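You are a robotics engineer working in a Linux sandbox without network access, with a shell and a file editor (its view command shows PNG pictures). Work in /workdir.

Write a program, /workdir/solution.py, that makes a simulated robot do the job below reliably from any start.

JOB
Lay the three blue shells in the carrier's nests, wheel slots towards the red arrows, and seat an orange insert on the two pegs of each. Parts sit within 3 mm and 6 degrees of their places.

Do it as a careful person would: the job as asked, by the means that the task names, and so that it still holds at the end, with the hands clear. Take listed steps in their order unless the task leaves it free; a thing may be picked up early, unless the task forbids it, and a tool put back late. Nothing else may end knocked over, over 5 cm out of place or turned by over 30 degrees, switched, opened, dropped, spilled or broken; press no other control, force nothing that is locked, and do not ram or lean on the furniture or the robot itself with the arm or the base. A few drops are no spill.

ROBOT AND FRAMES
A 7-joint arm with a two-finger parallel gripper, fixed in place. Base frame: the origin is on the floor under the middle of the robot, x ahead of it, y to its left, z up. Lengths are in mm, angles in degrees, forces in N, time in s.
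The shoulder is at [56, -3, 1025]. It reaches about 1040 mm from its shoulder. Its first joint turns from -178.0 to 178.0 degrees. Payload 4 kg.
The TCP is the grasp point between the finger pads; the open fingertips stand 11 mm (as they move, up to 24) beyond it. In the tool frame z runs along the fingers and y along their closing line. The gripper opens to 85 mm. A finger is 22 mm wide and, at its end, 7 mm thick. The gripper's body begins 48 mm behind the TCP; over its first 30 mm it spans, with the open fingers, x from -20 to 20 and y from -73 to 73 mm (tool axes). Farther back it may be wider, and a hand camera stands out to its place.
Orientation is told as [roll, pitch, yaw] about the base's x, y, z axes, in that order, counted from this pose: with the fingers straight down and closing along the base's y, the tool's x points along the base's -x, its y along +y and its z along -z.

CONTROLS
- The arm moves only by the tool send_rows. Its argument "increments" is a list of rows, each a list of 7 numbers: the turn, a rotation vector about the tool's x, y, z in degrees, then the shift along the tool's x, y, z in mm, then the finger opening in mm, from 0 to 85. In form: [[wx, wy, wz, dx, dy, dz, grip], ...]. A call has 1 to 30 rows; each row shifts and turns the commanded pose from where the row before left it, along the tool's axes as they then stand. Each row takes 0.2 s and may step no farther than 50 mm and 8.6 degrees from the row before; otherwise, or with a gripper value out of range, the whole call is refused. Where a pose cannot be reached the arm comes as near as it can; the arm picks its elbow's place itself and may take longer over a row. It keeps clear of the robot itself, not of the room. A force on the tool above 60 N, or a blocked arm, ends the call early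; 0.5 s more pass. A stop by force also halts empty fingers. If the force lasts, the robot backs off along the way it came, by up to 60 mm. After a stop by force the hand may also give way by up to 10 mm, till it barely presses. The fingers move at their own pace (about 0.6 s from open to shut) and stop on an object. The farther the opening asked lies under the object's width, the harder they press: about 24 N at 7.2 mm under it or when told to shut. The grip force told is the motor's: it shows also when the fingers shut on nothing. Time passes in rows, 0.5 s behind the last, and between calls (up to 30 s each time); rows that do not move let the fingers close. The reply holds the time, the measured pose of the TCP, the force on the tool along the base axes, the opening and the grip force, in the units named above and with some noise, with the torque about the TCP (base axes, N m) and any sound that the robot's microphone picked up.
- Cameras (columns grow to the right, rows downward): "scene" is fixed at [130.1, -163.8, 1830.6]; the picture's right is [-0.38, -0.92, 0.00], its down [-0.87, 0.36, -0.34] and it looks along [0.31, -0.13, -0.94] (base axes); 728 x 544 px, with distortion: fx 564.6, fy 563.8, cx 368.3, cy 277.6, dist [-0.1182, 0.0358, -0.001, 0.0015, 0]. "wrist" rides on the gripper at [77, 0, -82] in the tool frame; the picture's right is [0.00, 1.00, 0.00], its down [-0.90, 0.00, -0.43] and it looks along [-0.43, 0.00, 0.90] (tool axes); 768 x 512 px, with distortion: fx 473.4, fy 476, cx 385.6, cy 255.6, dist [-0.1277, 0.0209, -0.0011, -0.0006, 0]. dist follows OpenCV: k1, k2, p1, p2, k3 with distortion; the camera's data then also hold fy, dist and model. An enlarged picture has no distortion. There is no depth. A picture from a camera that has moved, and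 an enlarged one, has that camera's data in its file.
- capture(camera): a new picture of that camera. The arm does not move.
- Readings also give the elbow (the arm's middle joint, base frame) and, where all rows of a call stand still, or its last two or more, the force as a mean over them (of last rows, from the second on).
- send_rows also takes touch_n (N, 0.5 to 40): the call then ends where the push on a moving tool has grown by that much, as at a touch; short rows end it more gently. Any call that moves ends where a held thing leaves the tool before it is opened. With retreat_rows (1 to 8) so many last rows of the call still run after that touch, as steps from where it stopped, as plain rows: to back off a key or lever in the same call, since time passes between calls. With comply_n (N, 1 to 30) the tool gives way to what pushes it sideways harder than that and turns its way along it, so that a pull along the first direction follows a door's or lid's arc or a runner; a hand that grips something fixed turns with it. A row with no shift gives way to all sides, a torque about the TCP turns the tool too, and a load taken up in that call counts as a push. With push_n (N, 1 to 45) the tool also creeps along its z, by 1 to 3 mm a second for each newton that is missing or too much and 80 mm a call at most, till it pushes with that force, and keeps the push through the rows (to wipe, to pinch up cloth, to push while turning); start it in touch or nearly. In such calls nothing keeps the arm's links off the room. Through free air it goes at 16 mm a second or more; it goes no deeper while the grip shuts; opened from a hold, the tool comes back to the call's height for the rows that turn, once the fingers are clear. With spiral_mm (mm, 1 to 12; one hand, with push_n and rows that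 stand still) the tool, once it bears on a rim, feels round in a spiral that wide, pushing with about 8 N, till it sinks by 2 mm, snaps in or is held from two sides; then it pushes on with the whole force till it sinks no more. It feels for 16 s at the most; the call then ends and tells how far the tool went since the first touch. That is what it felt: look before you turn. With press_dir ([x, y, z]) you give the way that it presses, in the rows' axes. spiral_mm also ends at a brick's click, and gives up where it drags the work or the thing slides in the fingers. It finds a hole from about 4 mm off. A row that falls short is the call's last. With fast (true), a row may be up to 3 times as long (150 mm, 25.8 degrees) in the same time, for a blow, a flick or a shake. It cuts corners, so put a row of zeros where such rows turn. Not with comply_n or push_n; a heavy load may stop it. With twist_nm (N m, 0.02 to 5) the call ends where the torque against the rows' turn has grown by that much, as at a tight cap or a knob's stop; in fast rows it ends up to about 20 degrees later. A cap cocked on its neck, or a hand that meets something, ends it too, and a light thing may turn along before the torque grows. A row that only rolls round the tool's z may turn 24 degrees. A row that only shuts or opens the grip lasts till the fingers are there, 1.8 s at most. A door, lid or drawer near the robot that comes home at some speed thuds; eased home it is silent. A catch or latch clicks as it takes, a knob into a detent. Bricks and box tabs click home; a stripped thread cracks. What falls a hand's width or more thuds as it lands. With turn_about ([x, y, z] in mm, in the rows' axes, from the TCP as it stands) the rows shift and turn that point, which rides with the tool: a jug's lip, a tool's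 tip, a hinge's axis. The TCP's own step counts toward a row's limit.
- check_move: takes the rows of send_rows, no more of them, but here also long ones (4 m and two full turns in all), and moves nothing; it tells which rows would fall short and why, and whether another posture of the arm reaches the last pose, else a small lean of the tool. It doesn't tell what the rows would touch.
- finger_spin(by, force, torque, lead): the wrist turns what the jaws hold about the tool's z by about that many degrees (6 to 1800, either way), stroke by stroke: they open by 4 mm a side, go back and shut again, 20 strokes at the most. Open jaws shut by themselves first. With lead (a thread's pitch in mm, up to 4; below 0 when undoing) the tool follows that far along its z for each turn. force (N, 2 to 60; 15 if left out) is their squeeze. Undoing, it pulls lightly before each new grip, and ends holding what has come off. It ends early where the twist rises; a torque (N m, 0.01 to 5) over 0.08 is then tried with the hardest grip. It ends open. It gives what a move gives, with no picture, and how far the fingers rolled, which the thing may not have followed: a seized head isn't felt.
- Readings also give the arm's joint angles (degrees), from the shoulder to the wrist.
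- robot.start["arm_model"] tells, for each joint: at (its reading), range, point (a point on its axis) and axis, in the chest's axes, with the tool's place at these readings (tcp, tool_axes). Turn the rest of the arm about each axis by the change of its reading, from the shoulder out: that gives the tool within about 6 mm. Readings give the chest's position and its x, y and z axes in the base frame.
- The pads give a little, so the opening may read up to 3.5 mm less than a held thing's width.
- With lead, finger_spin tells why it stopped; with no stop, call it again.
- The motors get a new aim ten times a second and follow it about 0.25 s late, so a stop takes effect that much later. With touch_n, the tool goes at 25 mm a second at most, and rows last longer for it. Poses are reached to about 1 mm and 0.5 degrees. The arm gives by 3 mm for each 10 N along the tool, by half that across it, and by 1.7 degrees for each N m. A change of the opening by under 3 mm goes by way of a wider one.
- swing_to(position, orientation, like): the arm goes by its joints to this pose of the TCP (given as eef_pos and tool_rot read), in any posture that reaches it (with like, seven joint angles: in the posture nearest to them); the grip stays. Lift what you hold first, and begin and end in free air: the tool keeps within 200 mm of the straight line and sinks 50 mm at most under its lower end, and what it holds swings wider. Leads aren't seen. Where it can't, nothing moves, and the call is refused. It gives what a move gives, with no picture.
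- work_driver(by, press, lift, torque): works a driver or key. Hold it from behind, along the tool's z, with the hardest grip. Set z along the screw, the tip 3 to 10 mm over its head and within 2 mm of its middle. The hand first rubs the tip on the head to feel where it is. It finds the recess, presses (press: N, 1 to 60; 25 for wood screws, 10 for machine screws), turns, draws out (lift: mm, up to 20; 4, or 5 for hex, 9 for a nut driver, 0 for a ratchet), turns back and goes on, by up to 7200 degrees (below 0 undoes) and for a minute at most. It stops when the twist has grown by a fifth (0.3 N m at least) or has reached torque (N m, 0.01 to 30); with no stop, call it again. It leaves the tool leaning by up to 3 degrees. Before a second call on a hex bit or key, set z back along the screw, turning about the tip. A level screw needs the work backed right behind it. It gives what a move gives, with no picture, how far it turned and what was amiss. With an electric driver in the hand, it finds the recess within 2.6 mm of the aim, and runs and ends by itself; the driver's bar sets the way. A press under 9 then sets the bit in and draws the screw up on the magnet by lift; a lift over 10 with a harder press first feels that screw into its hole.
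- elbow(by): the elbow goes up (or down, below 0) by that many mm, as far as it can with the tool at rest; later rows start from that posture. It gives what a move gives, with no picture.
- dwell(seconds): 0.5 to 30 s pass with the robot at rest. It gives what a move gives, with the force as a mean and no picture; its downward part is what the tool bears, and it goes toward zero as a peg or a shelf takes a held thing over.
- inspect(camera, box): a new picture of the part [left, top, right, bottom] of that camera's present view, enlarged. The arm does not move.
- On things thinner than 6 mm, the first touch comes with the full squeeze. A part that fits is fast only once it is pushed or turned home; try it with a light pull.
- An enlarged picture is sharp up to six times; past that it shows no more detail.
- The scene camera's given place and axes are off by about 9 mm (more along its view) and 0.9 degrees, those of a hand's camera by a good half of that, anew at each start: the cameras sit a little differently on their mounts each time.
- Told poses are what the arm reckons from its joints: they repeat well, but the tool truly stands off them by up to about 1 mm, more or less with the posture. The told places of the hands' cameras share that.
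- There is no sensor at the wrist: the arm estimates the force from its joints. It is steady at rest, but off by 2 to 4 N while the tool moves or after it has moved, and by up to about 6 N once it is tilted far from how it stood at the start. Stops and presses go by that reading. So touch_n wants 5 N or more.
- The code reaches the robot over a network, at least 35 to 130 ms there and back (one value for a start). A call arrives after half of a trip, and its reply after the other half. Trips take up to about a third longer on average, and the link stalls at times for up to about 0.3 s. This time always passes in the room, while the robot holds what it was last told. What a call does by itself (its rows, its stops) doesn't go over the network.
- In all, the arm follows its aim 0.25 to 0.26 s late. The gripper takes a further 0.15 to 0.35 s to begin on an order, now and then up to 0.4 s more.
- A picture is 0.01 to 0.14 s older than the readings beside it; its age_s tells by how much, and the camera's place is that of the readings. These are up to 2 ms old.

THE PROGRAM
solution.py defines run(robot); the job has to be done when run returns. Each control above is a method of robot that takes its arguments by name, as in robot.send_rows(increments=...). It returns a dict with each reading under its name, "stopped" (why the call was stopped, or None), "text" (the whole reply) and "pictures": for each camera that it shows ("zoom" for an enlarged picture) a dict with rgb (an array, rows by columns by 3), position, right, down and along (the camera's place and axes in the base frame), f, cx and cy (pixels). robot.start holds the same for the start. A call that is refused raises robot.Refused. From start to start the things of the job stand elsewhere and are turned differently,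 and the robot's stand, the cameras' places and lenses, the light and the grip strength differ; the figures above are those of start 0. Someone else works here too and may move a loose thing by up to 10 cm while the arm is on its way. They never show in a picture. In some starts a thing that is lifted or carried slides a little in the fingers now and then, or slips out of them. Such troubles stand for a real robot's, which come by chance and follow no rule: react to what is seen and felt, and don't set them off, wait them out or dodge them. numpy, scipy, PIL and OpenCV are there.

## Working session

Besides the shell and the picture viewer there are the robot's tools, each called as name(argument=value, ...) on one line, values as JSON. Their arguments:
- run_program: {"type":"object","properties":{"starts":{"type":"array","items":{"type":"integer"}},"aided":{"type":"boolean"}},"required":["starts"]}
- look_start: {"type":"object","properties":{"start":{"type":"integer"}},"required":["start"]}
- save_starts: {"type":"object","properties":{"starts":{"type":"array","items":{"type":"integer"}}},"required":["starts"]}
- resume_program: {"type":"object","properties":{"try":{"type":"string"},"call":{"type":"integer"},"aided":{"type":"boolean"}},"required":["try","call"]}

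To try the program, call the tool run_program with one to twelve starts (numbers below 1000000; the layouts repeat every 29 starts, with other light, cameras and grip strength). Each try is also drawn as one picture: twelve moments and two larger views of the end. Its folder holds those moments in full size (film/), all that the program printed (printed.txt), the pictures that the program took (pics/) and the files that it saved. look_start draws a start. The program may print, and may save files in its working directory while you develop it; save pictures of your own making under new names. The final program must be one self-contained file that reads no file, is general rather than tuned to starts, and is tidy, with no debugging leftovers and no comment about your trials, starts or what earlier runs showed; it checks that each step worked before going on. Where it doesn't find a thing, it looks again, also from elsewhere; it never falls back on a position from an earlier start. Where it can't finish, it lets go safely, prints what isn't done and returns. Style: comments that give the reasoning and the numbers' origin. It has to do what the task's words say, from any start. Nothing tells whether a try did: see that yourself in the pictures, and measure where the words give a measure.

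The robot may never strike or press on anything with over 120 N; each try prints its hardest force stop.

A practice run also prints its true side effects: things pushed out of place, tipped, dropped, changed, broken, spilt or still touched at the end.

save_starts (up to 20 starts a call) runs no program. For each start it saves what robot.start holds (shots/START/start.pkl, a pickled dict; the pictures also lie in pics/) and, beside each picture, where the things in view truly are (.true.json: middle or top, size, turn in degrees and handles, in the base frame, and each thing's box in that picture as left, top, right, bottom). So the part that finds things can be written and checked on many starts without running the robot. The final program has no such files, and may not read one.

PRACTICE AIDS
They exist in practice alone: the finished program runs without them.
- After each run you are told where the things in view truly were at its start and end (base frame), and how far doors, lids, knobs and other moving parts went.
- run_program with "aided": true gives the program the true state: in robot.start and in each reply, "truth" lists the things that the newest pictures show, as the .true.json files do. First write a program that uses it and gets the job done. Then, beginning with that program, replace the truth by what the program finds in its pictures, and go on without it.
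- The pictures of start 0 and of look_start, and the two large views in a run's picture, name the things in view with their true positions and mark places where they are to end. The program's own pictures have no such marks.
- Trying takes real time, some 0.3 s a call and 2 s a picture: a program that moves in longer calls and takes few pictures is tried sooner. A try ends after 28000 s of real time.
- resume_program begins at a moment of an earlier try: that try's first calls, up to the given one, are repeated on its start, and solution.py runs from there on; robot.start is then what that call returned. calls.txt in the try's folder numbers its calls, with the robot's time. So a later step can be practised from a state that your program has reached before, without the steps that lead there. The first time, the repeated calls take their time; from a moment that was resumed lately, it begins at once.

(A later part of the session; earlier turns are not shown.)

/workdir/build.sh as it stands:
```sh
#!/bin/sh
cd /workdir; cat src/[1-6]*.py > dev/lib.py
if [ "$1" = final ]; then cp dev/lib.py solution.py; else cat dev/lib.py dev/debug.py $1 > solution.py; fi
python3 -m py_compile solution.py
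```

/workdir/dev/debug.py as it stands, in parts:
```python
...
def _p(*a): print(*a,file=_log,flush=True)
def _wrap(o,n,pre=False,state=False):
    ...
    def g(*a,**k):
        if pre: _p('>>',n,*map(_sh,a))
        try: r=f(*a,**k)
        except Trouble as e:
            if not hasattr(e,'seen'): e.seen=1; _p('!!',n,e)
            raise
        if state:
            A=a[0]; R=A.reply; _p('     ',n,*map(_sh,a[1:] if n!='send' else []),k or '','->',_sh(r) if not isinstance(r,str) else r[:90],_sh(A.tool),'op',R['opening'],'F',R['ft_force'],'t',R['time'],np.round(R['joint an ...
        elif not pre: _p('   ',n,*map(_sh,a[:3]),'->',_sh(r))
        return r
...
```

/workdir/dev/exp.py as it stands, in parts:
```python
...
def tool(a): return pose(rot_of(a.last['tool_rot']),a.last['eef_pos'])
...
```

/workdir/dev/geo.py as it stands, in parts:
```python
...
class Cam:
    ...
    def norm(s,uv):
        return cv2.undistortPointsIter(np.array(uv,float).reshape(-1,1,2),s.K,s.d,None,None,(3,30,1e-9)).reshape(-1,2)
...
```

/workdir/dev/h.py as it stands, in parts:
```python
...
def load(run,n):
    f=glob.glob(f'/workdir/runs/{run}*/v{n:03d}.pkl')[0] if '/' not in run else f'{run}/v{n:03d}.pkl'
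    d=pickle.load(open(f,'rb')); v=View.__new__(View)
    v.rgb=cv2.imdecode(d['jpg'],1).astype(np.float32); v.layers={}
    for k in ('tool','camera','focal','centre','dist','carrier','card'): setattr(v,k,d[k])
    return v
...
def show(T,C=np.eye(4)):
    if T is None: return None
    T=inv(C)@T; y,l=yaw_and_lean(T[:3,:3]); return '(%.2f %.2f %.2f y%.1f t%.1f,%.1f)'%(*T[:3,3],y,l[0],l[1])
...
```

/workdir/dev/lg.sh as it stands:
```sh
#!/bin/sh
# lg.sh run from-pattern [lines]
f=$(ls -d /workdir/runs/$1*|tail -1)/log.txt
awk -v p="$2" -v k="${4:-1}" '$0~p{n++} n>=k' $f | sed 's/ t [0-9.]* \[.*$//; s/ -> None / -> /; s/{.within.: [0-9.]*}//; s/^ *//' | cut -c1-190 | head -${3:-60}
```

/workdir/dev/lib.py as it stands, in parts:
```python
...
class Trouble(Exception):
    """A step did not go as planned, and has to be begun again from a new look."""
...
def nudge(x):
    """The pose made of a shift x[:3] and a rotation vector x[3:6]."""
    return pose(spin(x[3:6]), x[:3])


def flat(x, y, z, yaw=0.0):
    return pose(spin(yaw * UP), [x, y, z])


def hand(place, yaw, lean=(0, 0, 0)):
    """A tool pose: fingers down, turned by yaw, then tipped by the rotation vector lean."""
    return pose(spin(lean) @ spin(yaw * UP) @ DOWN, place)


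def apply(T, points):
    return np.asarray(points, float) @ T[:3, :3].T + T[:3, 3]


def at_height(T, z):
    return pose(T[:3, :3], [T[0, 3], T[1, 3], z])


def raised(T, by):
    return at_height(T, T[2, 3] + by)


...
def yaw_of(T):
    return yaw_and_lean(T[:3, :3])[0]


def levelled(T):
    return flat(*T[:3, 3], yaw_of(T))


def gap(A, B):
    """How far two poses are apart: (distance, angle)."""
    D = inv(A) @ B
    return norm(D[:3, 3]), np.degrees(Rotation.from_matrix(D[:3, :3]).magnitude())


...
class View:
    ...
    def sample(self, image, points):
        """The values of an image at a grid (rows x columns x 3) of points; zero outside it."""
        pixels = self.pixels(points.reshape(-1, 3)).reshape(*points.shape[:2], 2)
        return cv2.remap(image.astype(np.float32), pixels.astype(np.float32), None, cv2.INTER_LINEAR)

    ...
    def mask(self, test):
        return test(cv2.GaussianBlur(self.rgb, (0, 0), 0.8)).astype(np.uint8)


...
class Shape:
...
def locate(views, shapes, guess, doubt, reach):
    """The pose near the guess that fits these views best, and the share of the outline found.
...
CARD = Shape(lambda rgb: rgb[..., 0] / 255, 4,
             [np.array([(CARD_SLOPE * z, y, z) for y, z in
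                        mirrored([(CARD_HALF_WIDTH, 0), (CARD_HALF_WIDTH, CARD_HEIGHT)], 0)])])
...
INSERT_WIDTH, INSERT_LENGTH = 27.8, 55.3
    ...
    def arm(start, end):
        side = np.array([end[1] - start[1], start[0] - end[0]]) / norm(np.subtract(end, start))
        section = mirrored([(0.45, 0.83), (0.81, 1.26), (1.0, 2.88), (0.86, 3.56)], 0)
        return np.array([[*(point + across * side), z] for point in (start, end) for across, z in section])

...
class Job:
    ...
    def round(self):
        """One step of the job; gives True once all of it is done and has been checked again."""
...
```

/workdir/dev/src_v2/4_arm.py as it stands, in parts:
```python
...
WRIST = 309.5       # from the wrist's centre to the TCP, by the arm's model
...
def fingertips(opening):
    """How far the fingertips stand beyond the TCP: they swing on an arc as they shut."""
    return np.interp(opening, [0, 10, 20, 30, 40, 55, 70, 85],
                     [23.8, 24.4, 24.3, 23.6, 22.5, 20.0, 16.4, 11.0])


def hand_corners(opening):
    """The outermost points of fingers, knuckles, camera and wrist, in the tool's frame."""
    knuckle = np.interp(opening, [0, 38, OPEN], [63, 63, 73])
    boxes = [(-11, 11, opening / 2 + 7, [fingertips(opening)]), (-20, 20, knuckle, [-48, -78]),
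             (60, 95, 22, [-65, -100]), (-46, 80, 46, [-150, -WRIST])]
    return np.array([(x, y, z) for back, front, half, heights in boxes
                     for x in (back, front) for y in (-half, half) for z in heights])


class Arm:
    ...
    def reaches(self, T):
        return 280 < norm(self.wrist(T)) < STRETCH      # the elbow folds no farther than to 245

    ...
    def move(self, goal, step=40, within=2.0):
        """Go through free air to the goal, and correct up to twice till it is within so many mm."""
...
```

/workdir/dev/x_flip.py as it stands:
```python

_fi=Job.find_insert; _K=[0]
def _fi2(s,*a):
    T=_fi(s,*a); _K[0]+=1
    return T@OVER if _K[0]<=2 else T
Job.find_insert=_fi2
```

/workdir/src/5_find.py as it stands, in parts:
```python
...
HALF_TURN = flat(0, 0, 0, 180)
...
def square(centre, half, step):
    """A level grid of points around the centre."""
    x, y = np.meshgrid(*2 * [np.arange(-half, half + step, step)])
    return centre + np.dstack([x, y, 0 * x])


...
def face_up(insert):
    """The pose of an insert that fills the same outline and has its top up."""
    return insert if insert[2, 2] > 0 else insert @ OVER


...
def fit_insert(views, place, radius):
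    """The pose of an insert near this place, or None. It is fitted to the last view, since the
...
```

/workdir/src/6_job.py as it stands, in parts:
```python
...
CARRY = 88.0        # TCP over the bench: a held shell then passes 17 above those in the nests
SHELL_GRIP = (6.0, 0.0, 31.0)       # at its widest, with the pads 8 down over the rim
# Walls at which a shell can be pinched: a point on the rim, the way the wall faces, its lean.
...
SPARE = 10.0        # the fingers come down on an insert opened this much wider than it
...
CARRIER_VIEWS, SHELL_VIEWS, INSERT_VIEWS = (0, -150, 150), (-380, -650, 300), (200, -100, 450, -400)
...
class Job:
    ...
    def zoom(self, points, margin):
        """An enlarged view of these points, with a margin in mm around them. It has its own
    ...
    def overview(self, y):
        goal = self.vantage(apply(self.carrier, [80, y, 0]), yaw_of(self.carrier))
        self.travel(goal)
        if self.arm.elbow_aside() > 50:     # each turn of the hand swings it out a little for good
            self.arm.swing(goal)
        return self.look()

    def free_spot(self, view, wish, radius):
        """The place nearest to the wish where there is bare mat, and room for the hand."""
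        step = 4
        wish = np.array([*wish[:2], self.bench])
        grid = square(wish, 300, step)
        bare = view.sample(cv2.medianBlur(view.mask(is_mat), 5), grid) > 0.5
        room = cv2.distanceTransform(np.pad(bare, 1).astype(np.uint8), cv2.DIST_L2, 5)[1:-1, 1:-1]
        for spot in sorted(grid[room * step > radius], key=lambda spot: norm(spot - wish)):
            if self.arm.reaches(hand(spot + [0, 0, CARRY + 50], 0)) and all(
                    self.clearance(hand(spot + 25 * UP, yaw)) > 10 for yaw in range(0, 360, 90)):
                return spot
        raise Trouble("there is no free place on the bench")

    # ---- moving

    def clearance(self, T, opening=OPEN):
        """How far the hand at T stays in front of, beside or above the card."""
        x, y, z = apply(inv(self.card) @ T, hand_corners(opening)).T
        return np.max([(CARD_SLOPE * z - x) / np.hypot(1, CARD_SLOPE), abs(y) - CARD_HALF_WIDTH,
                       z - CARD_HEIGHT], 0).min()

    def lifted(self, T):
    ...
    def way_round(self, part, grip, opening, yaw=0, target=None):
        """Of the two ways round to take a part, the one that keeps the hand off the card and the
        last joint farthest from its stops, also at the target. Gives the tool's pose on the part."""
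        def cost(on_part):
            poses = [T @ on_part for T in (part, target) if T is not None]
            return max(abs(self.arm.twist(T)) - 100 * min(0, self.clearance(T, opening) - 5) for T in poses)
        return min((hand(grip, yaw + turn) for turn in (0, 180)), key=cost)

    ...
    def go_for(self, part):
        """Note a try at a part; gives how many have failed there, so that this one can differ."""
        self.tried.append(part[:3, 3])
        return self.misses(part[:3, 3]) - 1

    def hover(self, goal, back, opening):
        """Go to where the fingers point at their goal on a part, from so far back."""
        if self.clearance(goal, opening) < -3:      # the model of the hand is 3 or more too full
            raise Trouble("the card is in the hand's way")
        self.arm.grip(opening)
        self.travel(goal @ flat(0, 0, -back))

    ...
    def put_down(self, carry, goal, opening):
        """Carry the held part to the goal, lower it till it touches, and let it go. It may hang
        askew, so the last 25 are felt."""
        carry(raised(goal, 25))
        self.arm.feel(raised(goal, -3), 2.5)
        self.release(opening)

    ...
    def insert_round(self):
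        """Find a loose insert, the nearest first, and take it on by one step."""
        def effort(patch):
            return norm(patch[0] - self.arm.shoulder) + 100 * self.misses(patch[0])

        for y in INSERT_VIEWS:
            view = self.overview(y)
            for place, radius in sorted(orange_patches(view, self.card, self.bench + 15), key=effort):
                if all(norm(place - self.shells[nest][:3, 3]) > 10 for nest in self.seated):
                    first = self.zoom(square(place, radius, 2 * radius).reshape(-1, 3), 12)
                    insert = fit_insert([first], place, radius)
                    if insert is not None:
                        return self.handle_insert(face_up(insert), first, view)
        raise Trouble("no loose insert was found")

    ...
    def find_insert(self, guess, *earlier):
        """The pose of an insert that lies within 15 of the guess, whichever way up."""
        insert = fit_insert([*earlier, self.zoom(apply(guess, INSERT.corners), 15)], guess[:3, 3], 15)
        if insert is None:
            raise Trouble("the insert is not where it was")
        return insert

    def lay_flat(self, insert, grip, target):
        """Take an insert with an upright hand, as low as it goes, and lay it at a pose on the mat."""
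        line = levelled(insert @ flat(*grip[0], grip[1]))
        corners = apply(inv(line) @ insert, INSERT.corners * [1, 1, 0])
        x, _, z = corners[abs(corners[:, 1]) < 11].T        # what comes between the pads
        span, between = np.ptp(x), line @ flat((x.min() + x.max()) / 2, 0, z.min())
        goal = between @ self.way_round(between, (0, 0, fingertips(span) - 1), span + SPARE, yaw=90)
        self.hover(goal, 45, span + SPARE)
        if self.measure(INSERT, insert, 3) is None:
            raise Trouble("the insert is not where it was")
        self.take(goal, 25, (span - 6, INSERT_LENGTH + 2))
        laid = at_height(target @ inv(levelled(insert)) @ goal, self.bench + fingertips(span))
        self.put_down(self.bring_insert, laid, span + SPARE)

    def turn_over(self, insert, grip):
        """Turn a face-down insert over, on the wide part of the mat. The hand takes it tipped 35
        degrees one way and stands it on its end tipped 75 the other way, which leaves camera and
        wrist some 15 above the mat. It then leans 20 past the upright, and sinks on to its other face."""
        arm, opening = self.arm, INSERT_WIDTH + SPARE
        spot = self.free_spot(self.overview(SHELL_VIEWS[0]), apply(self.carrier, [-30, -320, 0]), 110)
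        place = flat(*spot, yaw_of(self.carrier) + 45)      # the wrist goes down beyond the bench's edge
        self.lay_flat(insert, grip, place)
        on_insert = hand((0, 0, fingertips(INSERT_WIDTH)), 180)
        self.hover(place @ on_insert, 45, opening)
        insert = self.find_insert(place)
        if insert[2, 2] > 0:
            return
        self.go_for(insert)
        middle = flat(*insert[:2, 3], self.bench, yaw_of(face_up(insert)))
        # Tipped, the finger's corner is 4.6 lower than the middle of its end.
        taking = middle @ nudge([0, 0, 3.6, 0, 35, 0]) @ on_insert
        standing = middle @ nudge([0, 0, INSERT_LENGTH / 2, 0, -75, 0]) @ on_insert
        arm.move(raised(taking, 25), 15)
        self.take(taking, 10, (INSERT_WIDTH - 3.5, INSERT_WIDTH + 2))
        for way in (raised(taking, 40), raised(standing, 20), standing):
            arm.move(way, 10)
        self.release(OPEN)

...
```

```bash
cd /workdir && python3 - <<'E'
p='src/6_job.py'; s=open(p).read()
def rep(a,b):
    global s
    assert s.count(a)==1,(s.count(a),a); s=s.replace(a,b)
rep("corner is 4.6 lower than the middle of its end.","corner is 6.3 lower than the middle of its end; aim 1 deeper.")
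rep("[0, 0, 3.6, 0, 35, 0]","[0, 0, 5.3, 0, 35, 0]")
rep("abs(corners[:, 1]) < 11].T  ","abs(corners[:, 1]) < 12].T  ")
open(p,'w').write(s)
E
./build.sh dev/x_flip.py; grep '>> lay_shell' runs/017_start0/log.txt
```

```text
>> lay_shell  (-53.2 -221.0 -8.4 y-7.0 t0.2,-0.2) 100.00
>> lay_shell  (-30.1 -349.1 -8.2 y9.1 t0.1,-0.2) 0.00
>> lay_shell  (-8.8 -289.4 -8.6 y-2.0 t0.2,-0.2) 0.00
>> lay_shell  (-84.2 -423.6 -8.9 y93.1 t-0.2,-0.1) -100.00
```

run_program(starts=[0,65])

```text
start 0: the program ran to its end; ended at 496 s after 338 calls; force stops 0; side effects: none; picture: runs/018_start0/film.png
truly, at the start (base frame, mm): blue mouse shell middle [452.0, -296.0, 774.0], turned -7.0 degrees; orange button insert middle [438.0, 156.0, 780.0], turned -82.0 degrees; blue mouse shell middle [476.0, -425.0, 774.0], turned 9.0 degrees; orange button insert middle [499.0, 150.0, 779.0], turned -97.0 degrees; blue mouse shell middle [458.0, -622.0, 774.0], turned 96.0 degrees; orange button insert middle [562.0, 160.0, 780.0], turned -89.0 degrees; shell carrier middle [505.0, -75.0, 769.0], turned -90.0 degrees
truly, at the end (base frame, mm): blue mouse shell middle [505.0, 26.0, 786.0], turned 0.0 degrees; orange button insert middle [505.0, -174.0, 776.0], turned 0.0 degrees; blue mouse shell middle [505.0, -74.0, 786.0], turned 0.0 degrees; orange button insert middle [504.0, 26.0, 776.0], turned 0.0 degrees; blue mouse shell middle [505.0, -174.0, 786.0], turned 0.0 degrees; orange button insert middle [505.0, -74.0, 776.0], turned 0.0 degrees; shell carrier middle [505.0, -75.0, 769.0], turned -90.0 degrees; leaflet middle [712.0, -34.0, 902.0], turned -83.0 degrees; scorched mouse shell middle [680.0, 250.0, 774.0], turned 62.0 degrees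; new scroll wheel middle [506.0, 370.0, 781.0], turned -90.0 degrees; mouse shell middle [895.0, 119.0, 777.0], turned 25.0 degrees
Setback: the shell is not where it was
Setback: there is no free place on the bench
Done: three shells lie in the nests, each with an insert seated on its pegs.

start 65: the program ran to its end; ended at 411 s after 288 calls; force stops 0; side effects: none; picture: runs/018_start65/film.png
truly, at the start (base frame, mm): blue mouse shell middle [455.0, -303.0, 774.0], turned 1.0 degrees; orange button insert middle [388.0, 160.0, 780.0], turned -88.0 degrees; blue mouse shell middle [420.0, -402.0, 774.0], turned -2.0 degrees; orange button insert middle [450.0, 154.0, 780.0], turned -98.0 degrees; blue mouse shell middle [483.0, -553.0, 774.0], turned 15.0 degrees; orange button insert middle [512.0, 160.0, 780.0], turned -89.0 degrees; leaflet middle [627.0, -50.0, 902.0], turned -90.0 degrees; shell carrier middle [455.0, -75.0, 769.0], turned -90.0 degrees
truly, at the end (base frame, mm): blue mouse shell middle [454.0, 25.0, 786.0], turned 0.0 degrees; orange button insert middle [344.0, -366.0, 762.0], turned 66.0 degrees; blue mouse shell middle [455.0, -74.0, 786.0], turned 0.0 degrees; orange button insert middle [357.0, -243.0, 762.0], turned 111.0 degrees; blue mouse shell middle [455.0, -175.0, 786.0], turned 0.0 degrees; orange button insert middle [455.0, 25.0, 776.0], turned 0.0 degrees; leaflet middle [627.0, -50.0, 902.0], turned -90.0 degrees; shell carrier middle [455.0, -75.0, 769.0], turned -90.0 degrees; scorched mouse shell middle [630.0, 250.0, 774.0], turned 62.0 degrees
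Setback: the arm was stopped: stopped in row 3: the held thing left the tool; the commanded pose is now the measured one
Setback: the arm was stopped: stopped in row 28: the held thing left the tool; the commanded pose is now the measured one
Setback: there is no free place on the bench
Setback: there is no free place on the bench
Setback: there is no free place on the bench
Setback: there is no free place on the bench
Setback: there is no free place on the bench
Setback: there is no free place on the bench
Setback: there is no free place on the bench
Setback: there is no free place on the bench
Setback: there is no free place on the bench
Setback: there is no free place on the bench
Setback: there is no free place on the bench
Setback: there is no free place on the bench
Setback: there is no free place on the bench
Setback: there is no free place on the bench
Setback: there is no free place on the bench
Setback: there is no free place on the bench
Setback: there is no free place on the bench
Setback: there is no free place on the bench
Setback: there is no free place on the bench
Setback: there is no free place on the bench
Setback: there is no free place on the bench
Setback: there is no free place on the bench
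Not done: 0 of the shells are not known to lie in their nests, and 2 of the inserts are not known to be seated.
```

```bash
cd /workdir && dev/lg.sh 018_start65 '>> turn_over' 200 1 | grep '^>>\|^!!\|^feel\|^grip 0\|^fit_ins\|free_spot' | grep -v 'bring\|check'| cut -c1-150 | head -24; echo; dev/lg.sh 018_start0 '>> turn_over' 400 1 | grep '^>> [th]\|^!!\|^fit_insert .v[0-9]* v' | cut -c1-130 | head -24; cd dev; python3 - <<'E'
from h import *
R='018_start0'; out=[]
for f in sorted(glob.glob(f'/workdir/runs/{R}/v*.pkl')):
    n=int(f[-7:-4]); v=load(R,n)
    if v.card is not None and v.dist.any() and v.tool[2,3]>1050:
        T,h=locate([v],[CARD],v.card,[20,40,0,0,0,5],45); out.append((n,show(T,v.carrier),round(h,2)))
for o in out: print(*o)
E
```

```text
>> turn_over  (-67.5 234.4 6.8 y-88.0 t-0.5,-0.0) [[0 0 0] 90]
free_spot  v33 [424.0, -395.0, 771.0] -> [448.0, -403.0, 759.0]
>> lay_flat  (-67.5 234.4 6.8 y-88.0 t-0.5,-0.0) [[0 0 0] 90] (-6.0 -327.9 -12.0 y45.0 t0.0,0.0)
>> take  (-67.5 234.4 29.5 y-88.0 t0.0,0.0) 25 [21.76 57.30]
feel (-67.5 234.4 29.5 y-88.0 t0.0,0.0) 2.50  -> 1.18 (-66.8 233.6 30.0 y-88.1 t-0.3,0.2) op 38.1 F [1.4, -0.4, -1.2]
grip 0  -> 27.90 (-66.7 233.6 30.2 y-88.1 t-0.3,0.2) op 27.9 F [1.4, -0.1, -1.3]
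>> put_down   (-6.0 -327.9 11.8 y45.0 t0.0,0.0) 37.76
!! move the arm was stopped: stopped in row 3: the held thing left the tool; the commanded pose is now the measured one
>> recover 
grip 0  -> 0.00 (-107.1 -289.7 47.1 y60.4 t-0.3,0.1) op 0.0 F [1.1, 1.9, -1.5]
>> insert_round 
fit_insert [v42] [450.2, 154.4, 774.0] 27.97 -> (-4.4 228.6 7.4 y-97.6 t0.0,-0.1)
>> handle_insert  (-4.4 228.6 7.4 y-97.6 t0.0,-0.1) v42 v41
free_spot  v41 [451.2, 153.5, 778.4] -> [451.2, 253.5, 759.0]
fit_insert [v42 v43] [451.2, 153.5, 778.4] 15 -> (-5.3 228.4 6.7 y-97.5 t-0.7,-0.2)
>> turn_over  (-5.3 228.4 6.7 y-97.5 t-0.7,-0.2) [[0 0 0] 90]
free_spot  v44 [424.0, -395.0, 771.0] -> [464.0, -407.0, 759.0]
>> lay_flat  (-5.3 228.4 6.7 y-97.5 t-0.7,-0.2) [[0 0 0] 90] (10.0 -331.9 -12.0 y45.0 t0.0,0.0)
>> take  (-5.2 228.4 29.3 y-97.5 t0.0,0.0) 25 [21.76 57.30]
feel (-5.2 228.4 29.3 y-97.5 t0.0,0.0) 2.50  -> 0.64 (-4.6 228.7 29.2 y-97.6 t-0.2,-0.2) op 38.1 F [1.4, -0.1, -3.2]
grip 0  -> 27.90 (-5.7 229.2 29.7 y-97.5 t-0.1,0.0) op 27.9 F [-2.0, 1.4, 0.4]
>> put_down   (10.0 -331.8 11.8 y45.0 t0.0,0.0) 37.76
!! move the arm was stopped: stopped in row 28: the held thing left the tool; the commanded pose is now the measured one
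>> recover 

>> turn_over  (-66.4 231.6 6.8 y-81.6 t-0.5,-0.2) [[0 0 0] 90]
>> take  (-66.4 231.6 29.4 y-81.6 t0.0,0.0) 25 [21.76 57.30]
>> take  (-21.2 -311.0 12.8 y-134.8 t-24.8,24.7) 10 [24.30 29.80]
>> handle_insert  (-5.1 224.4 7.4 y-96.7 t20.5,0.4) v48 v47
fit_insert [v48 v49] [499.9, 148.8, 778.9] 15 -> (-5.1 225.4 6.2 y-96.8 t20.1,-0.9)
>> take  (-6.5 213.3 20.8 y-96.8 t0.0,0.0) 25 [21.70 57.30]
>> handle_insert  (-4.8 328.6 -11.7 y-98.5 t0.8,-0.7) v52 v51
fit_insert [v52 v53] [500.1, 253.0, 759.8] 15 -> (-5.1 329.0 -11.7 y-98.2 t-0.4,0.0)
>> take  (-5.1 329.2 10.0 y81.8 t-0.4,0.0) 12 [24.30 29.80]
>> handle_insert  (57.3 234.6 8.2 y-88.9 t-0.1,0.3) v61 v60
fit_insert [v61 v62] [562.2, 159.0, 779.8] 15 -> (57.5 235.0 5.8 y-89.0 t0.3,-0.2)
>> take  (57.5 234.9 27.5 y-89.0 t0.3,-0.2) 12 [24.30 29.80]
>> handle_insert  (-0.8 99.0 3.7 y0.3 t-0.8,0.1) v72 v71
!! free_spot there is no free place on the bench
>> handle_insert  (-48.2 -327.8 -8.2 y29.5 t0.6,0.4) v76 v75
fit_insert [v76 v77] [457.0, -403.4, 763.3] 15 -> (-49.2 -329.5 -5.9 y29.6 t0.5,-0.1)
>> turn_over  (-49.2 -329.5 -10.4 y29.6 t0.5,-0.1) [[0 0 0] 90]
>> take  (-49.2 -329.4 12.3 y-150.4 t0.0,0.0) 25 [21.76 57.30]
7 (94.59 25.52 -12.00 y-0.0 t0.0,0.0) 0.63
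9 (94.79 25.66 -12.00 y0.0 t0.0,0.0) 0.0
15 (94.86 25.51 -12.00 y0.0 t0.0,0.0) 0.64
17 (94.79 25.66 -12.00 y0.0 t0.0,0.0) 0.0
20 (94.76 25.31 -12.00 y0.1 t0.0,0.0) 0.64
22 (94.79 25.66 -12.00 y0.0 t0.0,0.0) 0.0
28 (95.33 25.87 -12.00 y0.1 t0.0,0.0) 0.64
30 (94.79 25.66 -12.00 y0.0 t0.0,0.0) 0.0
33 (94.81 25.53 -12.00 y-0.0 t0.0,0.0) 0.63
35 (94.79 25.66 -12.00 y0.0 t0.0,0.0) 0.0
41 (95.21 24.30 -12.00 y-0.0 t0.0,0.0) 0.86
44 (94.79 25.66 -12.00 y0.0 t0.0,0.0) 0.0
47 (95.19 23.73 -12.00 y-0.1 t0.0,0.0) 0.86
51 (95.76 24.47 -12.00 y-0.1 t0.0,0.0) 0.86
60 (95.61 24.49 -12.00 y0.0 t0.0,0.0) 0.85
69 (95.51 23.95 -12.00 y-0.1 t0.0,0.0) 0.87
71 (94.78 26.44 -12.00 y0.1 t0.0,0.0) 0.8
73 (95.65 24.23 -12.00 y-0.0 t0.0,0.0) 0.85
75 (94.99 27.13 -12.00 y0.1 t0.0,0.0) 0.8
78 (94.79 25.66 -12.00 y0.0 t0.0,0.0) 0.0
81 (131.05 30.42 -12.00 y7.3 t0.0,0.0) 0.92
83 (131.05 30.56 -12.00 y7.4 t0.0,0.0) 0.92
```

View /workdir/runs/018_start0/film.png

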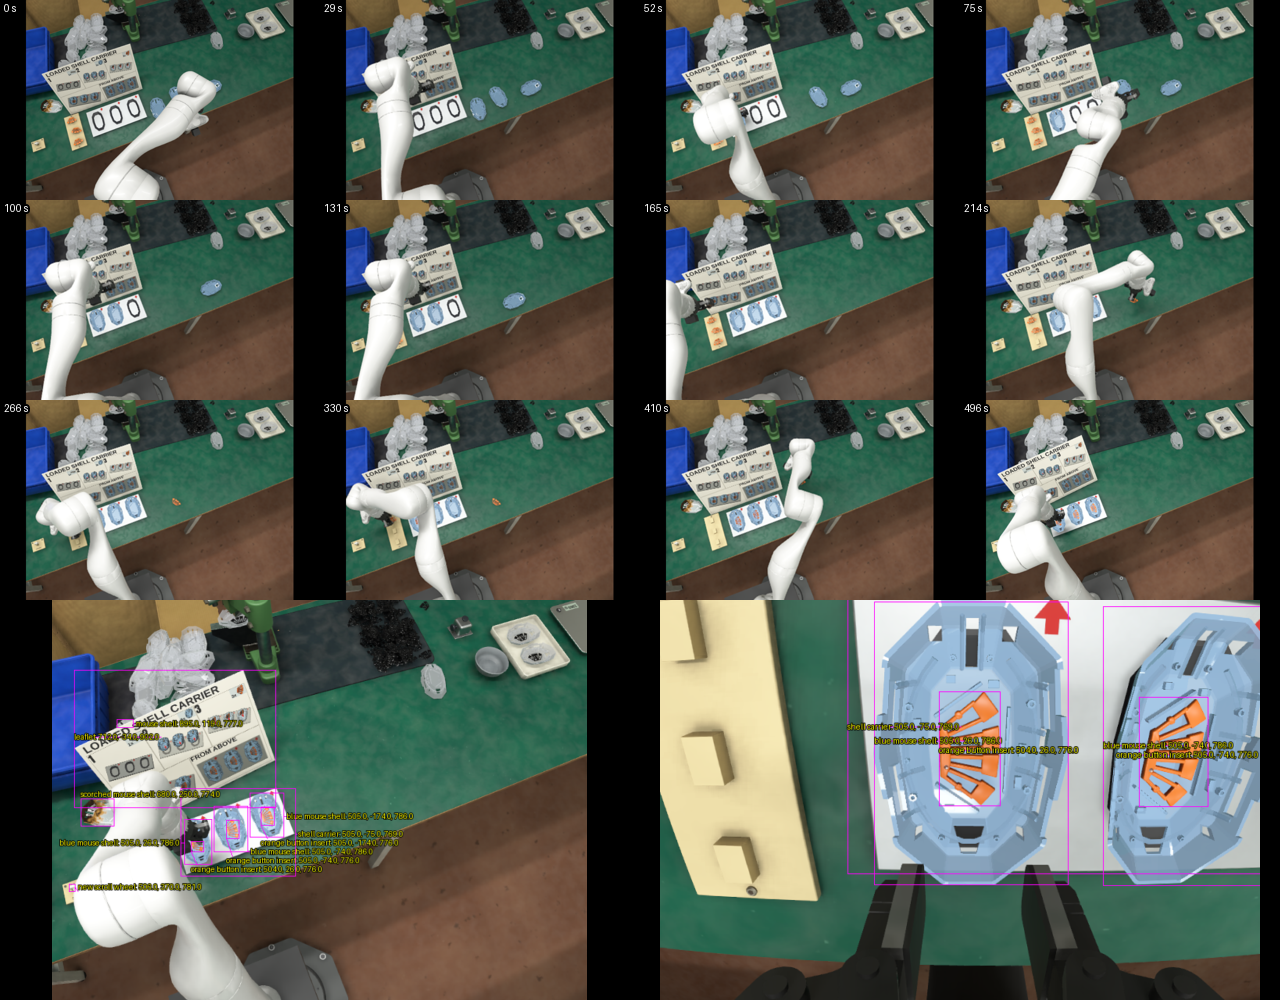

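```bash
cd /workdir && awk '/>> turn_over/{n++} n>=2' runs/018_start0/log.txt | grep 'move\|free_spot\|feel\|>> insert' | sed 's/^ *//; s/(.*) [0-9.]* *\({[^}]*}\)\? *-> None//' | cut -c1-150 | head -24;  grep -B14 'no free place' runs/018_start0/log.txt | grep -v 'move' | cut -c1-150; grep -A5 '>> check' runs/018_start0/log.txt | grep INSERT | cut -c1-140
```

```text
move  (-47.9 -327.7 76.1 y-150.4 t0.1,0.0) op 38.1 F [0.7, 0.6, 0.3] t 393.9 [-57, 48, -22, 76, 18, 60, 62]
move  (-112.7 -212.9 338.4 y-179.9 t-24.1,-28.0) op 38.1 F [0.3, -1.9, 1.0] t 396.7 [-66, -6, -21, 112, -7, 38, 48]
free_spot  v78 [475.2, -395.7, 771.5] -> [587.2, -367.7, 759.5]
move  (-49.2 -329.7 75.8 y-150.4 t0.2,0.3) op 38.1 F [-0.2, 0.4, -0.1] t 400.3 [-57, 48, -22, 75, 18, 61, 62]
move  (-49.2 -329.7 57.5 y-150.4 t-0.1,-0.2) op 38.1 F [-0.4, 0.1, 0.3] t 401.4 [-57, 49, -22, 77, 19, 58, 62]
move  (-49.2 -329.2 38.0 y-150.4 t-0.0,-0.1) op 38.1 F [1.6, -1.6, -0.5] t 402.9 [-57, 50, -21, 78, 19, 55, 61]
feel (-49.2 -329.4 12.3 y-150.4 t0.0,0.0) 2.50  -> 0.82 (-49.8 -329.7 12.8 y-150.4 t-0.1,-0.2) op 38.1 F [0.0, -1.5, 0.0] t 405.8 [-57, 52, -20, 79, 2
move  (-49.6 -329.3 45.9 y-150.5 t0.0,0.1) op 27.9 F [-0.3, -0.8, -0.5] t 408.1 [-57, 50, -21, 77, 19, 57, 62]
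move  (82.8 -291.6 45.7 y-135.0 t-0.2,-0.2) op 27.9 F [0.0, -1.1, 1.7] t 410.2 [-44, 60, -24, 56, 23, 68, 68]
move  (81.3 -292.5 36.9 y-135.0 t0.0,0.3) op 27.9 F [-0.4, -0.6, 0.7] t 411.2 [-44, 60, -24, 56, 23, 68, 68]
feel (82.0 -292.0 8.8 y-135.0 t0.0,0.0) 2.50  -> 3.68 (82.4 -291.5 12.4 y-135.0 t0.2,-0.4) op 27.9 F [-0.1, 1.2, 5.2] t 414.3 [-45, 62, -24, 57, 23, 6
move  (82.2 -292.0 75.8 y-135.0 t0.3,-0.4) op 37.6 F [-0.8, 1.3, 0.1] t 419.3 [-45, 58, -25, 54, 21, 72, 69]
move  (81.9 -292.0 75.8 y-135.0 t0.0,0.3) op 37.6 F [-1.2, 0.9, 0.2] t 420.3 [-44, 58, -24, 53, 22, 73, 69]
move  (81.8 -292.0 56.5 y-135.0 t-0.1,-0.1) op 37.6 F [-0.6, -1.0, -0.1] t 421.4 [-44, 59, -24, 55, 22, 70, 68]
move  (93.0 -282.0 38.8 y-134.8 t-24.8,24.7) op 37.6 F [0.5, 0.6, 1.8] t 425.4 [-21, 73, -7, 34, 37, 92, 58]
move  (96.4 -278.3 20.0 y-134.9 t-25.1,24.9) op 37.6 F [-0.4, -0.7, -0.5] t 428.4 [-20, 75, -6, 33, 37, 91, 57]
feel (92.9 -281.8 12.8 y-135.0 t-24.7,24.8) 2.50  -> 1.68 (93.7 -281.2 14.1 y-134.8 t-24.7,24.5) op 37.6 F [0.8, -0.1, 2.7] t 430.0 [-21, 74, -6, 34, 
move  (93.6 -282.1 53.3 y-135.3 t-24.9,24.9) op 27.5 F [0.2, -0.1, 0.5] t 434.2 [-21, 72, -6, 32, 37, 93, 59]
move  (66.8 -308.7 41.7 y-135.2 t53.1,-53.1) op 27.5 F [-0.6, -0.9, -0.7] t 438.2 [-79, 93, -60, 44, -9, 79, 111]
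move  (67.1 -307.1 21.6 y-134.9 t52.9,-52.8) op 27.5 F [-1.7, 0.0, -1.5] t 439.3 [-79, 95, -59, 43, -9, 79, 112]
>> insert_round 
move  (66.6 -307.2 75.8 y-135.0 t52.8,-52.9) op 84.7 F [-0.2, -2.4, -2.8] t 442.6 [-80, 89, -60, 47, -10, 78, 109]
move  (-16.4 177.8 338.0 y179.8 t3.6,-15.6) op 84.7 F [-0.9, -1.5, 0.2] t 447.7 [-12, 8, -30, 90, 5, 67, -18]
move  (-27.2 -64.3 337.5 y-179.7 t-5.6,-17.7) op 84.7 F [1.1, -1.6, 0.9] t 452.0 [-32, 5, -14, 93, 1, 64, 18]
    locate [v72] [INSERT] (-0.9 100.3 3.0 y-0.0 t24.0,-0.0) -> [(-0.6 97.8 12.4 y0.1 t42.2,5.1) 0.91]
    locate [v72] [INSERT] (-0.6 97.8 12.4 y0.1 t42.2,5.1) -> [(-0.6 97.5 13.2 y0.1 t42.8,5.1) 0.89]
    locate [v72] [INSERT] (-0.9 98.5 7.1 y-0.0 t24.0,-0.0) -> [(-0.4 96.3 10.5 y0.1 t41.6,5.6) 0.96]
    locate [v72] [INSERT] (-0.4 96.3 10.5 y0.1 t41.6,5.6) -> [(-0.4 96.2 10.6 y0.1 t41.7,5.6) 0.96]
    locate [v72] [INSERT] (-0.9 101.9 3.0 y-0.0 t50.0,-0.0) -> [(-0.6 97.7 12.7 y0.1 t42.5,5.1) 0.91]
    locate [v72] [INSERT] (-0.6 97.7 12.7 y0.1 t42.5,5.1) -> [(-0.6 97.5 13.3 y0.1 t42.8,5.1) 0.89]
    locate [v72] [INSERT] (-0.9 98.5 5.9 y-0.0 t50.0,-0.0) -> [(-0.4 96.3 10.6 y0.1 t41.7,5.6) 0.96]
    locate [v72] [INSERT] (-0.4 96.3 10.6 y0.1 t41.7,5.6) -> [(-0.4 96.2 10.6 y0.1 t41.7,5.6) 0.96]
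    locate [v72] [INSERT] (-1.7 100.3 3.0 y-0.0 t17.0,17.0) -> [(-0.8 99.1 8.8 y0.3 t38.2,5.5) 0.87]
    locate [v72] [INSERT] (-0.8 99.1 8.8 y0.3 t38.2,5.5) -> [(-0.8 98.8 9.6 y0.2 t38.6,5.3) 0.89]
    locate [v72] [INSERT] (-0.5 99.0 7.1 y-0.0 t17.0,17.0) -> [(-1.1 101.0 0.6 y0.1 t20.7,4.9) 0.60]
    locate [v72] [INSERT] (-1.1 101.0 0.6 y0.1 t20.7,4.9) -> [(-0.6 97.3 8.1 y-0.0 t39.3,5.8) 0.97]
    fit_insert [v72] [507.3, 35.2, 774.5] 27.65 -> (-0.8 99.0 3.7 y0.3 t-0.8,0.1)
>> handle_insert  (-0.8 99.0 3.7 y0.3 t-0.8,0.1) v72 v71
!! free_spot there is no free place on the bench
    locate [v14] [INSERT] (-0.0 99.5 2.6 y-0.3 t-0.1,0.2) -> [(-0.0 99.5 2.6 y-0.3 t-0.1,0.2) 0.00]
    locate [v27] [INSERT] (-0.3 -0.2 2.8 y0.1 t-0.0,0.3) -> [(-0.3 -0.2 2.8 y0.1 t-0.0,0.3) 0.00]
    locate [v40] [INSERT] (0.2 -99.8 3.0 y-0.1 t-0.1,0.2) -> [(0.2 -99.8 3.0 y-0.1 t-0.1,0.2) 0.00]
    locate [v59] [INSERT] (-0.0 100.3 2.2 y0.1 t-0.2,0.3) -> [(0.1 100.4 2.3 y0.1 t-0.1,-0.4) 0.99]
    locate [v68] [INSERT] (-0.4 0.5 2.5 y0.1 t0.2,0.4) -> [(-0.4 0.2 2.4 y-0.0 t0.3,-0.2) 0.99]
    locate [v92] [INSERT] (-0.1 -99.6 2.8 y0.0 t-0.0,0.3) -> [(0.0 -99.3 2.8 y-0.1 t-0.1,-0.3) 0.99]
    locate [v94] [INSERT] (-0.2 -99.7 2.7 y0.0 t-0.2,0.3) -> [(0.0 -99.5 2.6 y-0.2 t-0.0,-0.2) 0.99]
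    locate [v96] [INSERT] (-0.4 0.9 2.6 y0.2 t0.3,0.4) -> [(-0.3 0.5 2.5 y0.0 t0.3,-0.2) 0.99]
    locate [v98] [INSERT] (-0.0 100.5 2.8 y0.2 t-0.1,0.3) -> [(-0.0 100.7 2.6 y0.2 t-0.1,-0.3) 0.99]
```

```bash
cd /workdir/dev && python3 h.py 018_start0 71 72 78 81
```

```text
(no output)
```

View /tmp/a.png

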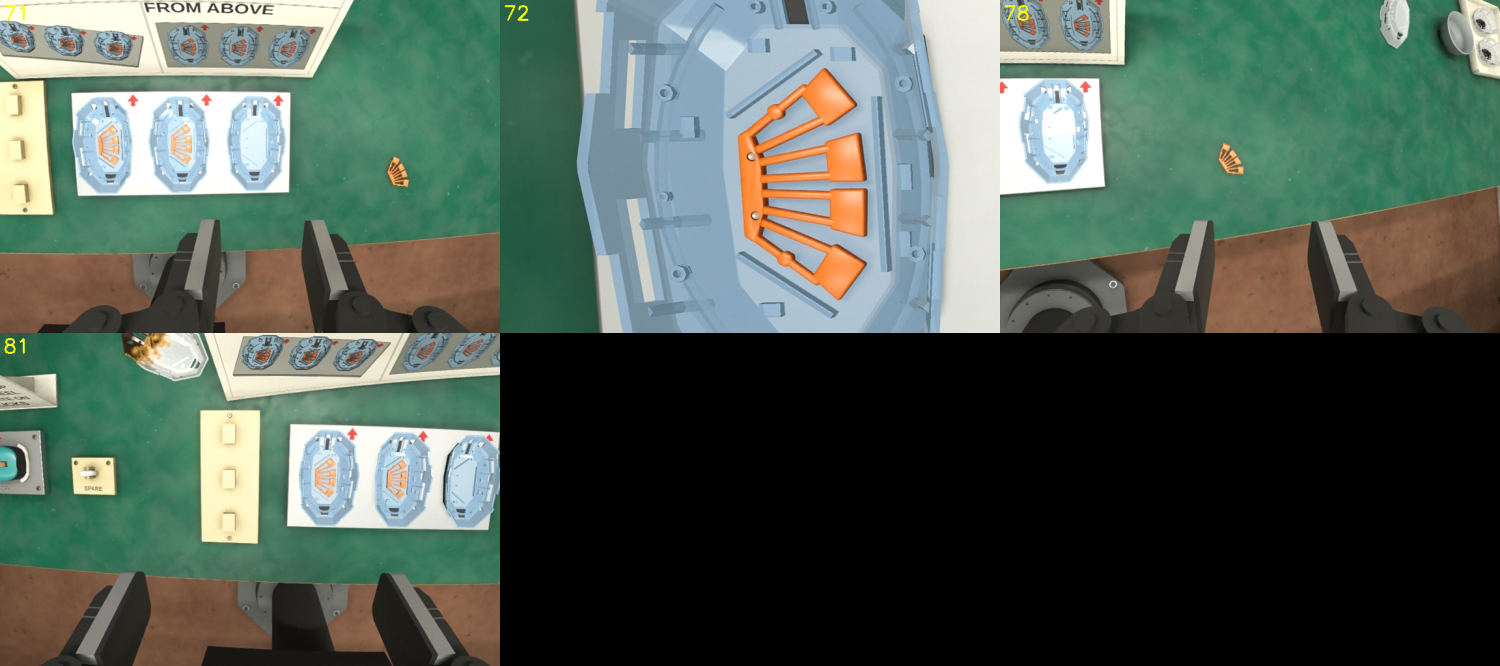

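```bash
cd /workdir && python3 - <<'E'
p='src/4_arm.py'; s=open(p).read()
s=s.replace("(-46, 80, 46, [-150, -WRIST])]","(-46, 80, 46, np.linspace(-150, -WRIST - 50, 6))]")
open(p,'w').write(s)
p='src/6_job.py'; s=open(p).read()
def rep(a,b):
    global s
    assert s.count(a)==1,(s.count(a),a); s=s.replace(a,b)
i=s.index('    def free_spot'); j=s.index('    # ---- moving')
s=s[:i]+'''    def free_spot(self, view, wish, radius, poses=UPRIGHT, vacated=np.inf):
        """The place nearest to the wish where there is bare mat, and from which the tool can take
        these poses well clear of the card. An insert about to be lifted leaves its place vacated."""
        step = 4
        wish = np.array([*wish[:2], self.bench])
        grid = square(wish, 500, step)
        bare = view.sample(cv2.medianBlur(view.mask(is_mat), 5), grid) > 0.5
        bare |= norm(grid - vacated, axis=2) < INSERT_LENGTH / 2 + 10
        room = cv2.distanceTransform(np.pad(bare, 1).astype(np.uint8), cv2.DIST_L2, 5)[1:-1, 1:-1]
        for spot in sorted(grid[room * step > radius], key=lambda spot: norm(spot - wish)):
            if all(self.arm.reaches(T) and self.clearance(T) > 20 for T in flat(*spot) @ poses):
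                return spot
        raise Trouble("there is no free place on the bench")

'''+s[j:]
rep('''SHELL_GRIP = ''','''UPRIGHT = [hand((0, 0, z), yaw) for z in (25, CARRY + 50) for yaw in range(0, 360, 90)]
SHELL_GRIP = ''')
rep('''                if all(norm(place - self.shells[nest][:3, 3]) > 10 for nest in self.seated):
                    first = self.zoom(square(place, radius, 2 * radius).reshape(-1, 3), 12)
                    insert = fit_insert([first], place, radius)
                    if insert is not None:
''','''                if loose(place):
                    first = self.zoom(square(place, radius, 2 * radius).reshape(-1, 3), 12)
                    insert = fit_insert([first], place, radius)
                    if insert is not None and loose(insert[:3, 3]):
''')
rep('''        for y in INSERT_VIEWS:''','''        def loose(place):
            return all(norm(place - self.shells[y][:3, 3]) > INSERT_WIDTH for y in self.seated)

        for y in INSERT_VIEWS:''')
i=s.index('        spot = self.free_spot(self.overview(SHELL_VIEWS[0])'); j=s.index('        arm.move(raised(taking, 25), 15)')
s=s[:i]+'''        on_insert = hand((0, 0, fingertips(INSERT_WIDTH)), 180)
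        # Tipped, the finger's corner is 6.3 lower than the middle of its end; aim 1 deeper.
        tipped = [nudge([0, 0, z, 0, lean, 0]) @ on_insert for z, lean in ((5.3, 35), (INSERT_LENGTH / 2, -75))]
        heading = flat(0, 0, 0, yaw_of(self.carrier) + 45)      # the wrist goes down beyond the bench's edge
        place = flat(*self.free_spot(self.overview(SHELL_VIEWS[0]), apply(self.carrier, [-40, -340, 0]), 90,
                                     heading @ tipped, insert[:3, 3])) @ heading
        self.lay_flat(insert, grip, place)
        self.hover(place @ on_insert, 45, opening)
        insert = self.find_insert(place)
        if insert[2, 2] > 0:
            return
        self.go_for(insert)
        middle = flat(*insert[:2, 3], self.bench, yaw_of(face_up(insert)))
        taking, standing = min((middle, middle @ HALF_TURN), key=lambda T: gap(T, place)[1]) @ tipped
'''+s[j:]
rep('''        goal = between @ self.way_round(between, (0, 0, fingertips(span) - 1), span + SPARE, yaw=90)
''','''        shift = target @ inv(levelled(insert))
        goal = between @ self.way_round(between, (0, 0, fingertips(span) - 1), span + SPARE, 90, shift @ between)
''')
rep('''        laid = at_height(target @ inv(levelled(insert)) @ goal, self.bench + fingertips(span))
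        self.put_down(self.bring_insert, laid, span + SPARE)
''','''        self.put_down(self.bring_insert, at_height(shift @ goal, self.bench + fingertips(span)), span + SPARE)
''')
open(p,'w').write(s)
p='dev/debug.py'; s=open(p).read()
s=s.replace("""        elif not pre: _p(""","""        elif not pre and not (n=='locate' and _sys._getframe(1).f_code.co_name in ('fitted','<genexpr>','fit_shell')): _p(""")
open(p,'w').write(s)
E
./build.sh dev/x_flip.py
```

```text
(no output)
```

run_program(starts=[71,73,68])

```text
start 71: the program ran to its end; ended at 519 s after 319 calls; force stops 0; side effects: none; picture: runs/019_start71/film.png
truly, at the start (base frame, mm): blue mouse shell middle [256.0, -538.0, 774.0], turned -56.0 degrees; orange button insert middle [529.0, -161.0, 780.0], turned -133.0 degrees; blue mouse shell middle [155.0, -651.0, 774.0], turned -46.0 degrees; orange button insert middle [555.0, -205.0, 779.0], turned -139.0 degrees; blue mouse shell middle [88.0, -756.0, 774.0], turned -46.0 degrees; orange button insert middle [617.0, -249.0, 780.0], turned -134.0 degrees; shell carrier middle [410.0, -375.0, 769.0], turned -135.0 degrees; leaflet middle [549.0, -478.0, 902.0], turned -135.0 degrees
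truly, at the end (base frame, mm): blue mouse shell middle [481.0, -303.0, 786.0], turned -45.0 degrees; orange button insert middle [340.0, -444.0, 776.0], turned -45.0 degrees; blue mouse shell middle [411.0, -374.0, 786.0], turned -45.0 degrees; orange button insert middle [481.0, -303.0, 776.0], turned -45.0 degrees; blue mouse shell middle [340.0, -444.0, 786.0], turned -45.0 degrees; orange button insert middle [411.0, -374.0, 776.0], turned -44.0 degrees; shell carrier middle [410.0, -375.0, 769.0], turned -135.0 degrees; leaflet middle [549.0, -478.0, 902.0], turned -135.0 degrees; scorched mouse shell middle [764.0, -269.0, 774.0], turned 17.0 degrees; new scroll wheel middle [725.0, -61.0, 781.0], turned -135.0 degrees; mouse shell middle [711.0, -578.0, 774.0], turned 46.0 degrees; mouse shell middle [823.0, -514.0, 777.0], turned -20.0 degrees
Setback: the shell is not where it was
Done: three shells lie in the nests, each with an insert seated on its pegs.

start 73: the program ran to its end; ended at 403 s after 271 calls; force stops 0; side effects: none; picture: runs/019_start73/film.png
truly, at the start (base frame, mm): blue mouse shell middle [436.0, 298.0, 774.0], turned 39.0 degrees; orange button insert middle [91.0, 600.0, 780.0], turned -43.0 degrees; blue mouse shell middle [600.0, 272.0, 774.0], turned 85.0 degrees; orange button insert middle [134.0, 643.0, 780.0], turned -48.0 degrees; blue mouse shell middle [720.0, 106.0, 774.0], turned 43.0 degrees; orange button insert middle [178.0, 687.0, 780.0], turned -44.0 degrees; shell carrier middle [304.0, 481.0, 769.0], turned -45.0 degrees; leaflet middle [408.0, 620.0, 902.0], turned -45.0 degrees
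truly, at the end (base frame, mm): blue mouse shell middle [233.0, 552.0, 786.0], turned 45.0 degrees; orange button insert middle [374.0, 411.0, 776.0], turned 45.0 degrees; blue mouse shell middle [304.0, 481.0, 786.0], turned 45.0 degrees; orange button insert middle [233.0, 552.0, 776.0], turned 45.0 degrees; blue mouse shell middle [374.0, 410.0, 786.0], turned 45.0 degrees; orange button insert middle [304.0, 481.0, 776.0], turned 45.0 degrees; shell carrier middle [304.0, 481.0, 769.0], turned -45.0 degrees; leaflet middle [408.0, 620.0, 902.0], turned -45.0 degrees; scorched mouse shell middle [198.0, 834.0, 774.0], turned 107.0 degrees; new scroll wheel middle [-10.0, 796.0, 781.0], turned -45.0 degrees; mouse shell middle [507.0, 781.0, 774.0], turned 136.0 degrees; mouse shell middle [516.0, 782.0, 793.0], turned 152.0 degrees; mouse shell middle [570.0, 770.0, 808.0], turned 150.0 degrees; mouse shell middle [443.0, 893.0, 777.0], turned 70.0 degrees
Done: three shells lie in the nests, each with an insert seated on its pegs.

start 68: the program ran to its end; ended at 404 s after 269 calls; force stops 0; side effects: none; picture: runs/019_start68/film.png
truly, at the start (base frame, mm): blue mouse shell middle [591.0, -391.0, 774.0], turned 83.0 degrees; orange button insert middle [488.0, 160.0, 780.0], turned -88.0 degrees; blue mouse shell middle [459.0, -488.0, 774.0], turned 97.0 degrees; orange button insert middle [563.0, 149.0, 779.0], turned -93.0 degrees; blue mouse shell middle [638.0, -567.0, 774.0], turned -104.0 degrees; orange button insert middle [612.0, 160.0, 780.0], turned -89.0 degrees
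truly, at the end (base frame, mm): blue mouse shell middle [554.0, 26.0, 786.0], turned 0.0 degrees; orange button insert middle [555.0, 26.0, 776.0], turned 1.0 degrees; blue mouse shell middle [555.0, -74.0, 786.0], turned 0.0 degrees; orange button insert middle [554.0, -174.0, 776.0], turned 0.0 degrees; blue mouse shell middle [555.0, -174.0, 786.0], turned 0.0 degrees; orange button insert middle [555.0, -74.0, 776.0], turned 0.0 degrees; shell carrier middle [555.0, -75.0, 769.0], turned -90.0 degrees; leaflet middle [723.0, -64.0, 902.0], turned -90.0 degrees; scorched mouse shell middle [730.0, 250.0, 774.0], turned 62.0 degrees; new scroll wheel middle [556.0, 370.0, 781.0], turned -90.0 degrees; mouse shell middle [918.0, -11.0, 793.0], turned 107.0 degrees; mouse shell middle [948.0, -58.0, 808.0], turned 105.0 degrees; mouse shell middle [945.0, 119.0, 777.0], turned 25.0 degrees
Setback: there is no free place on the bench
Setback: there is no free place on the bench
Done: three shells lie in the nests, each with an insert seated on its pegs.
```

```bash
cd /workdir && python3 - <<'E'
p='src/6_job.py'; s=open(p).read()
i=s.index("        # Tipped, the finger's corner"); j=s.index('        self.lay_flat(insert, grip, place)')
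s=s[:i]+'''        # Tipped, the finger's corner is 6.3 lower than the middle of its end; aim 1 deeper. The hand
        # first leans along the bench, off the card, and then out over the bench's front edge.
        tipped = [flat(0, 0, z, yaw) @ nudge([0, 0, 0, 0, lean, 0]) @ on_insert
                  for z, yaw, lean in ((5.3, 0, 35), (INSERT_LENGTH / 2, -60, -75))]
        aside = flat(0, 0, 0, yaw_of(self.carrier) + 90) @ flat(-45, 0, 0)      # the camera needs 145 of mat
        place = flat(*self.free_spot(self.overview(SHELL_VIEWS[0]), apply(self.carrier, [-40, -290, 0]), 100,
                                     aside @ tipped, insert[:3, 3])) @ aside
'''+s[j:]
open(p,'w').write(s)
E
./build.sh dev/x_flip.py
```

```text
(no output)
```

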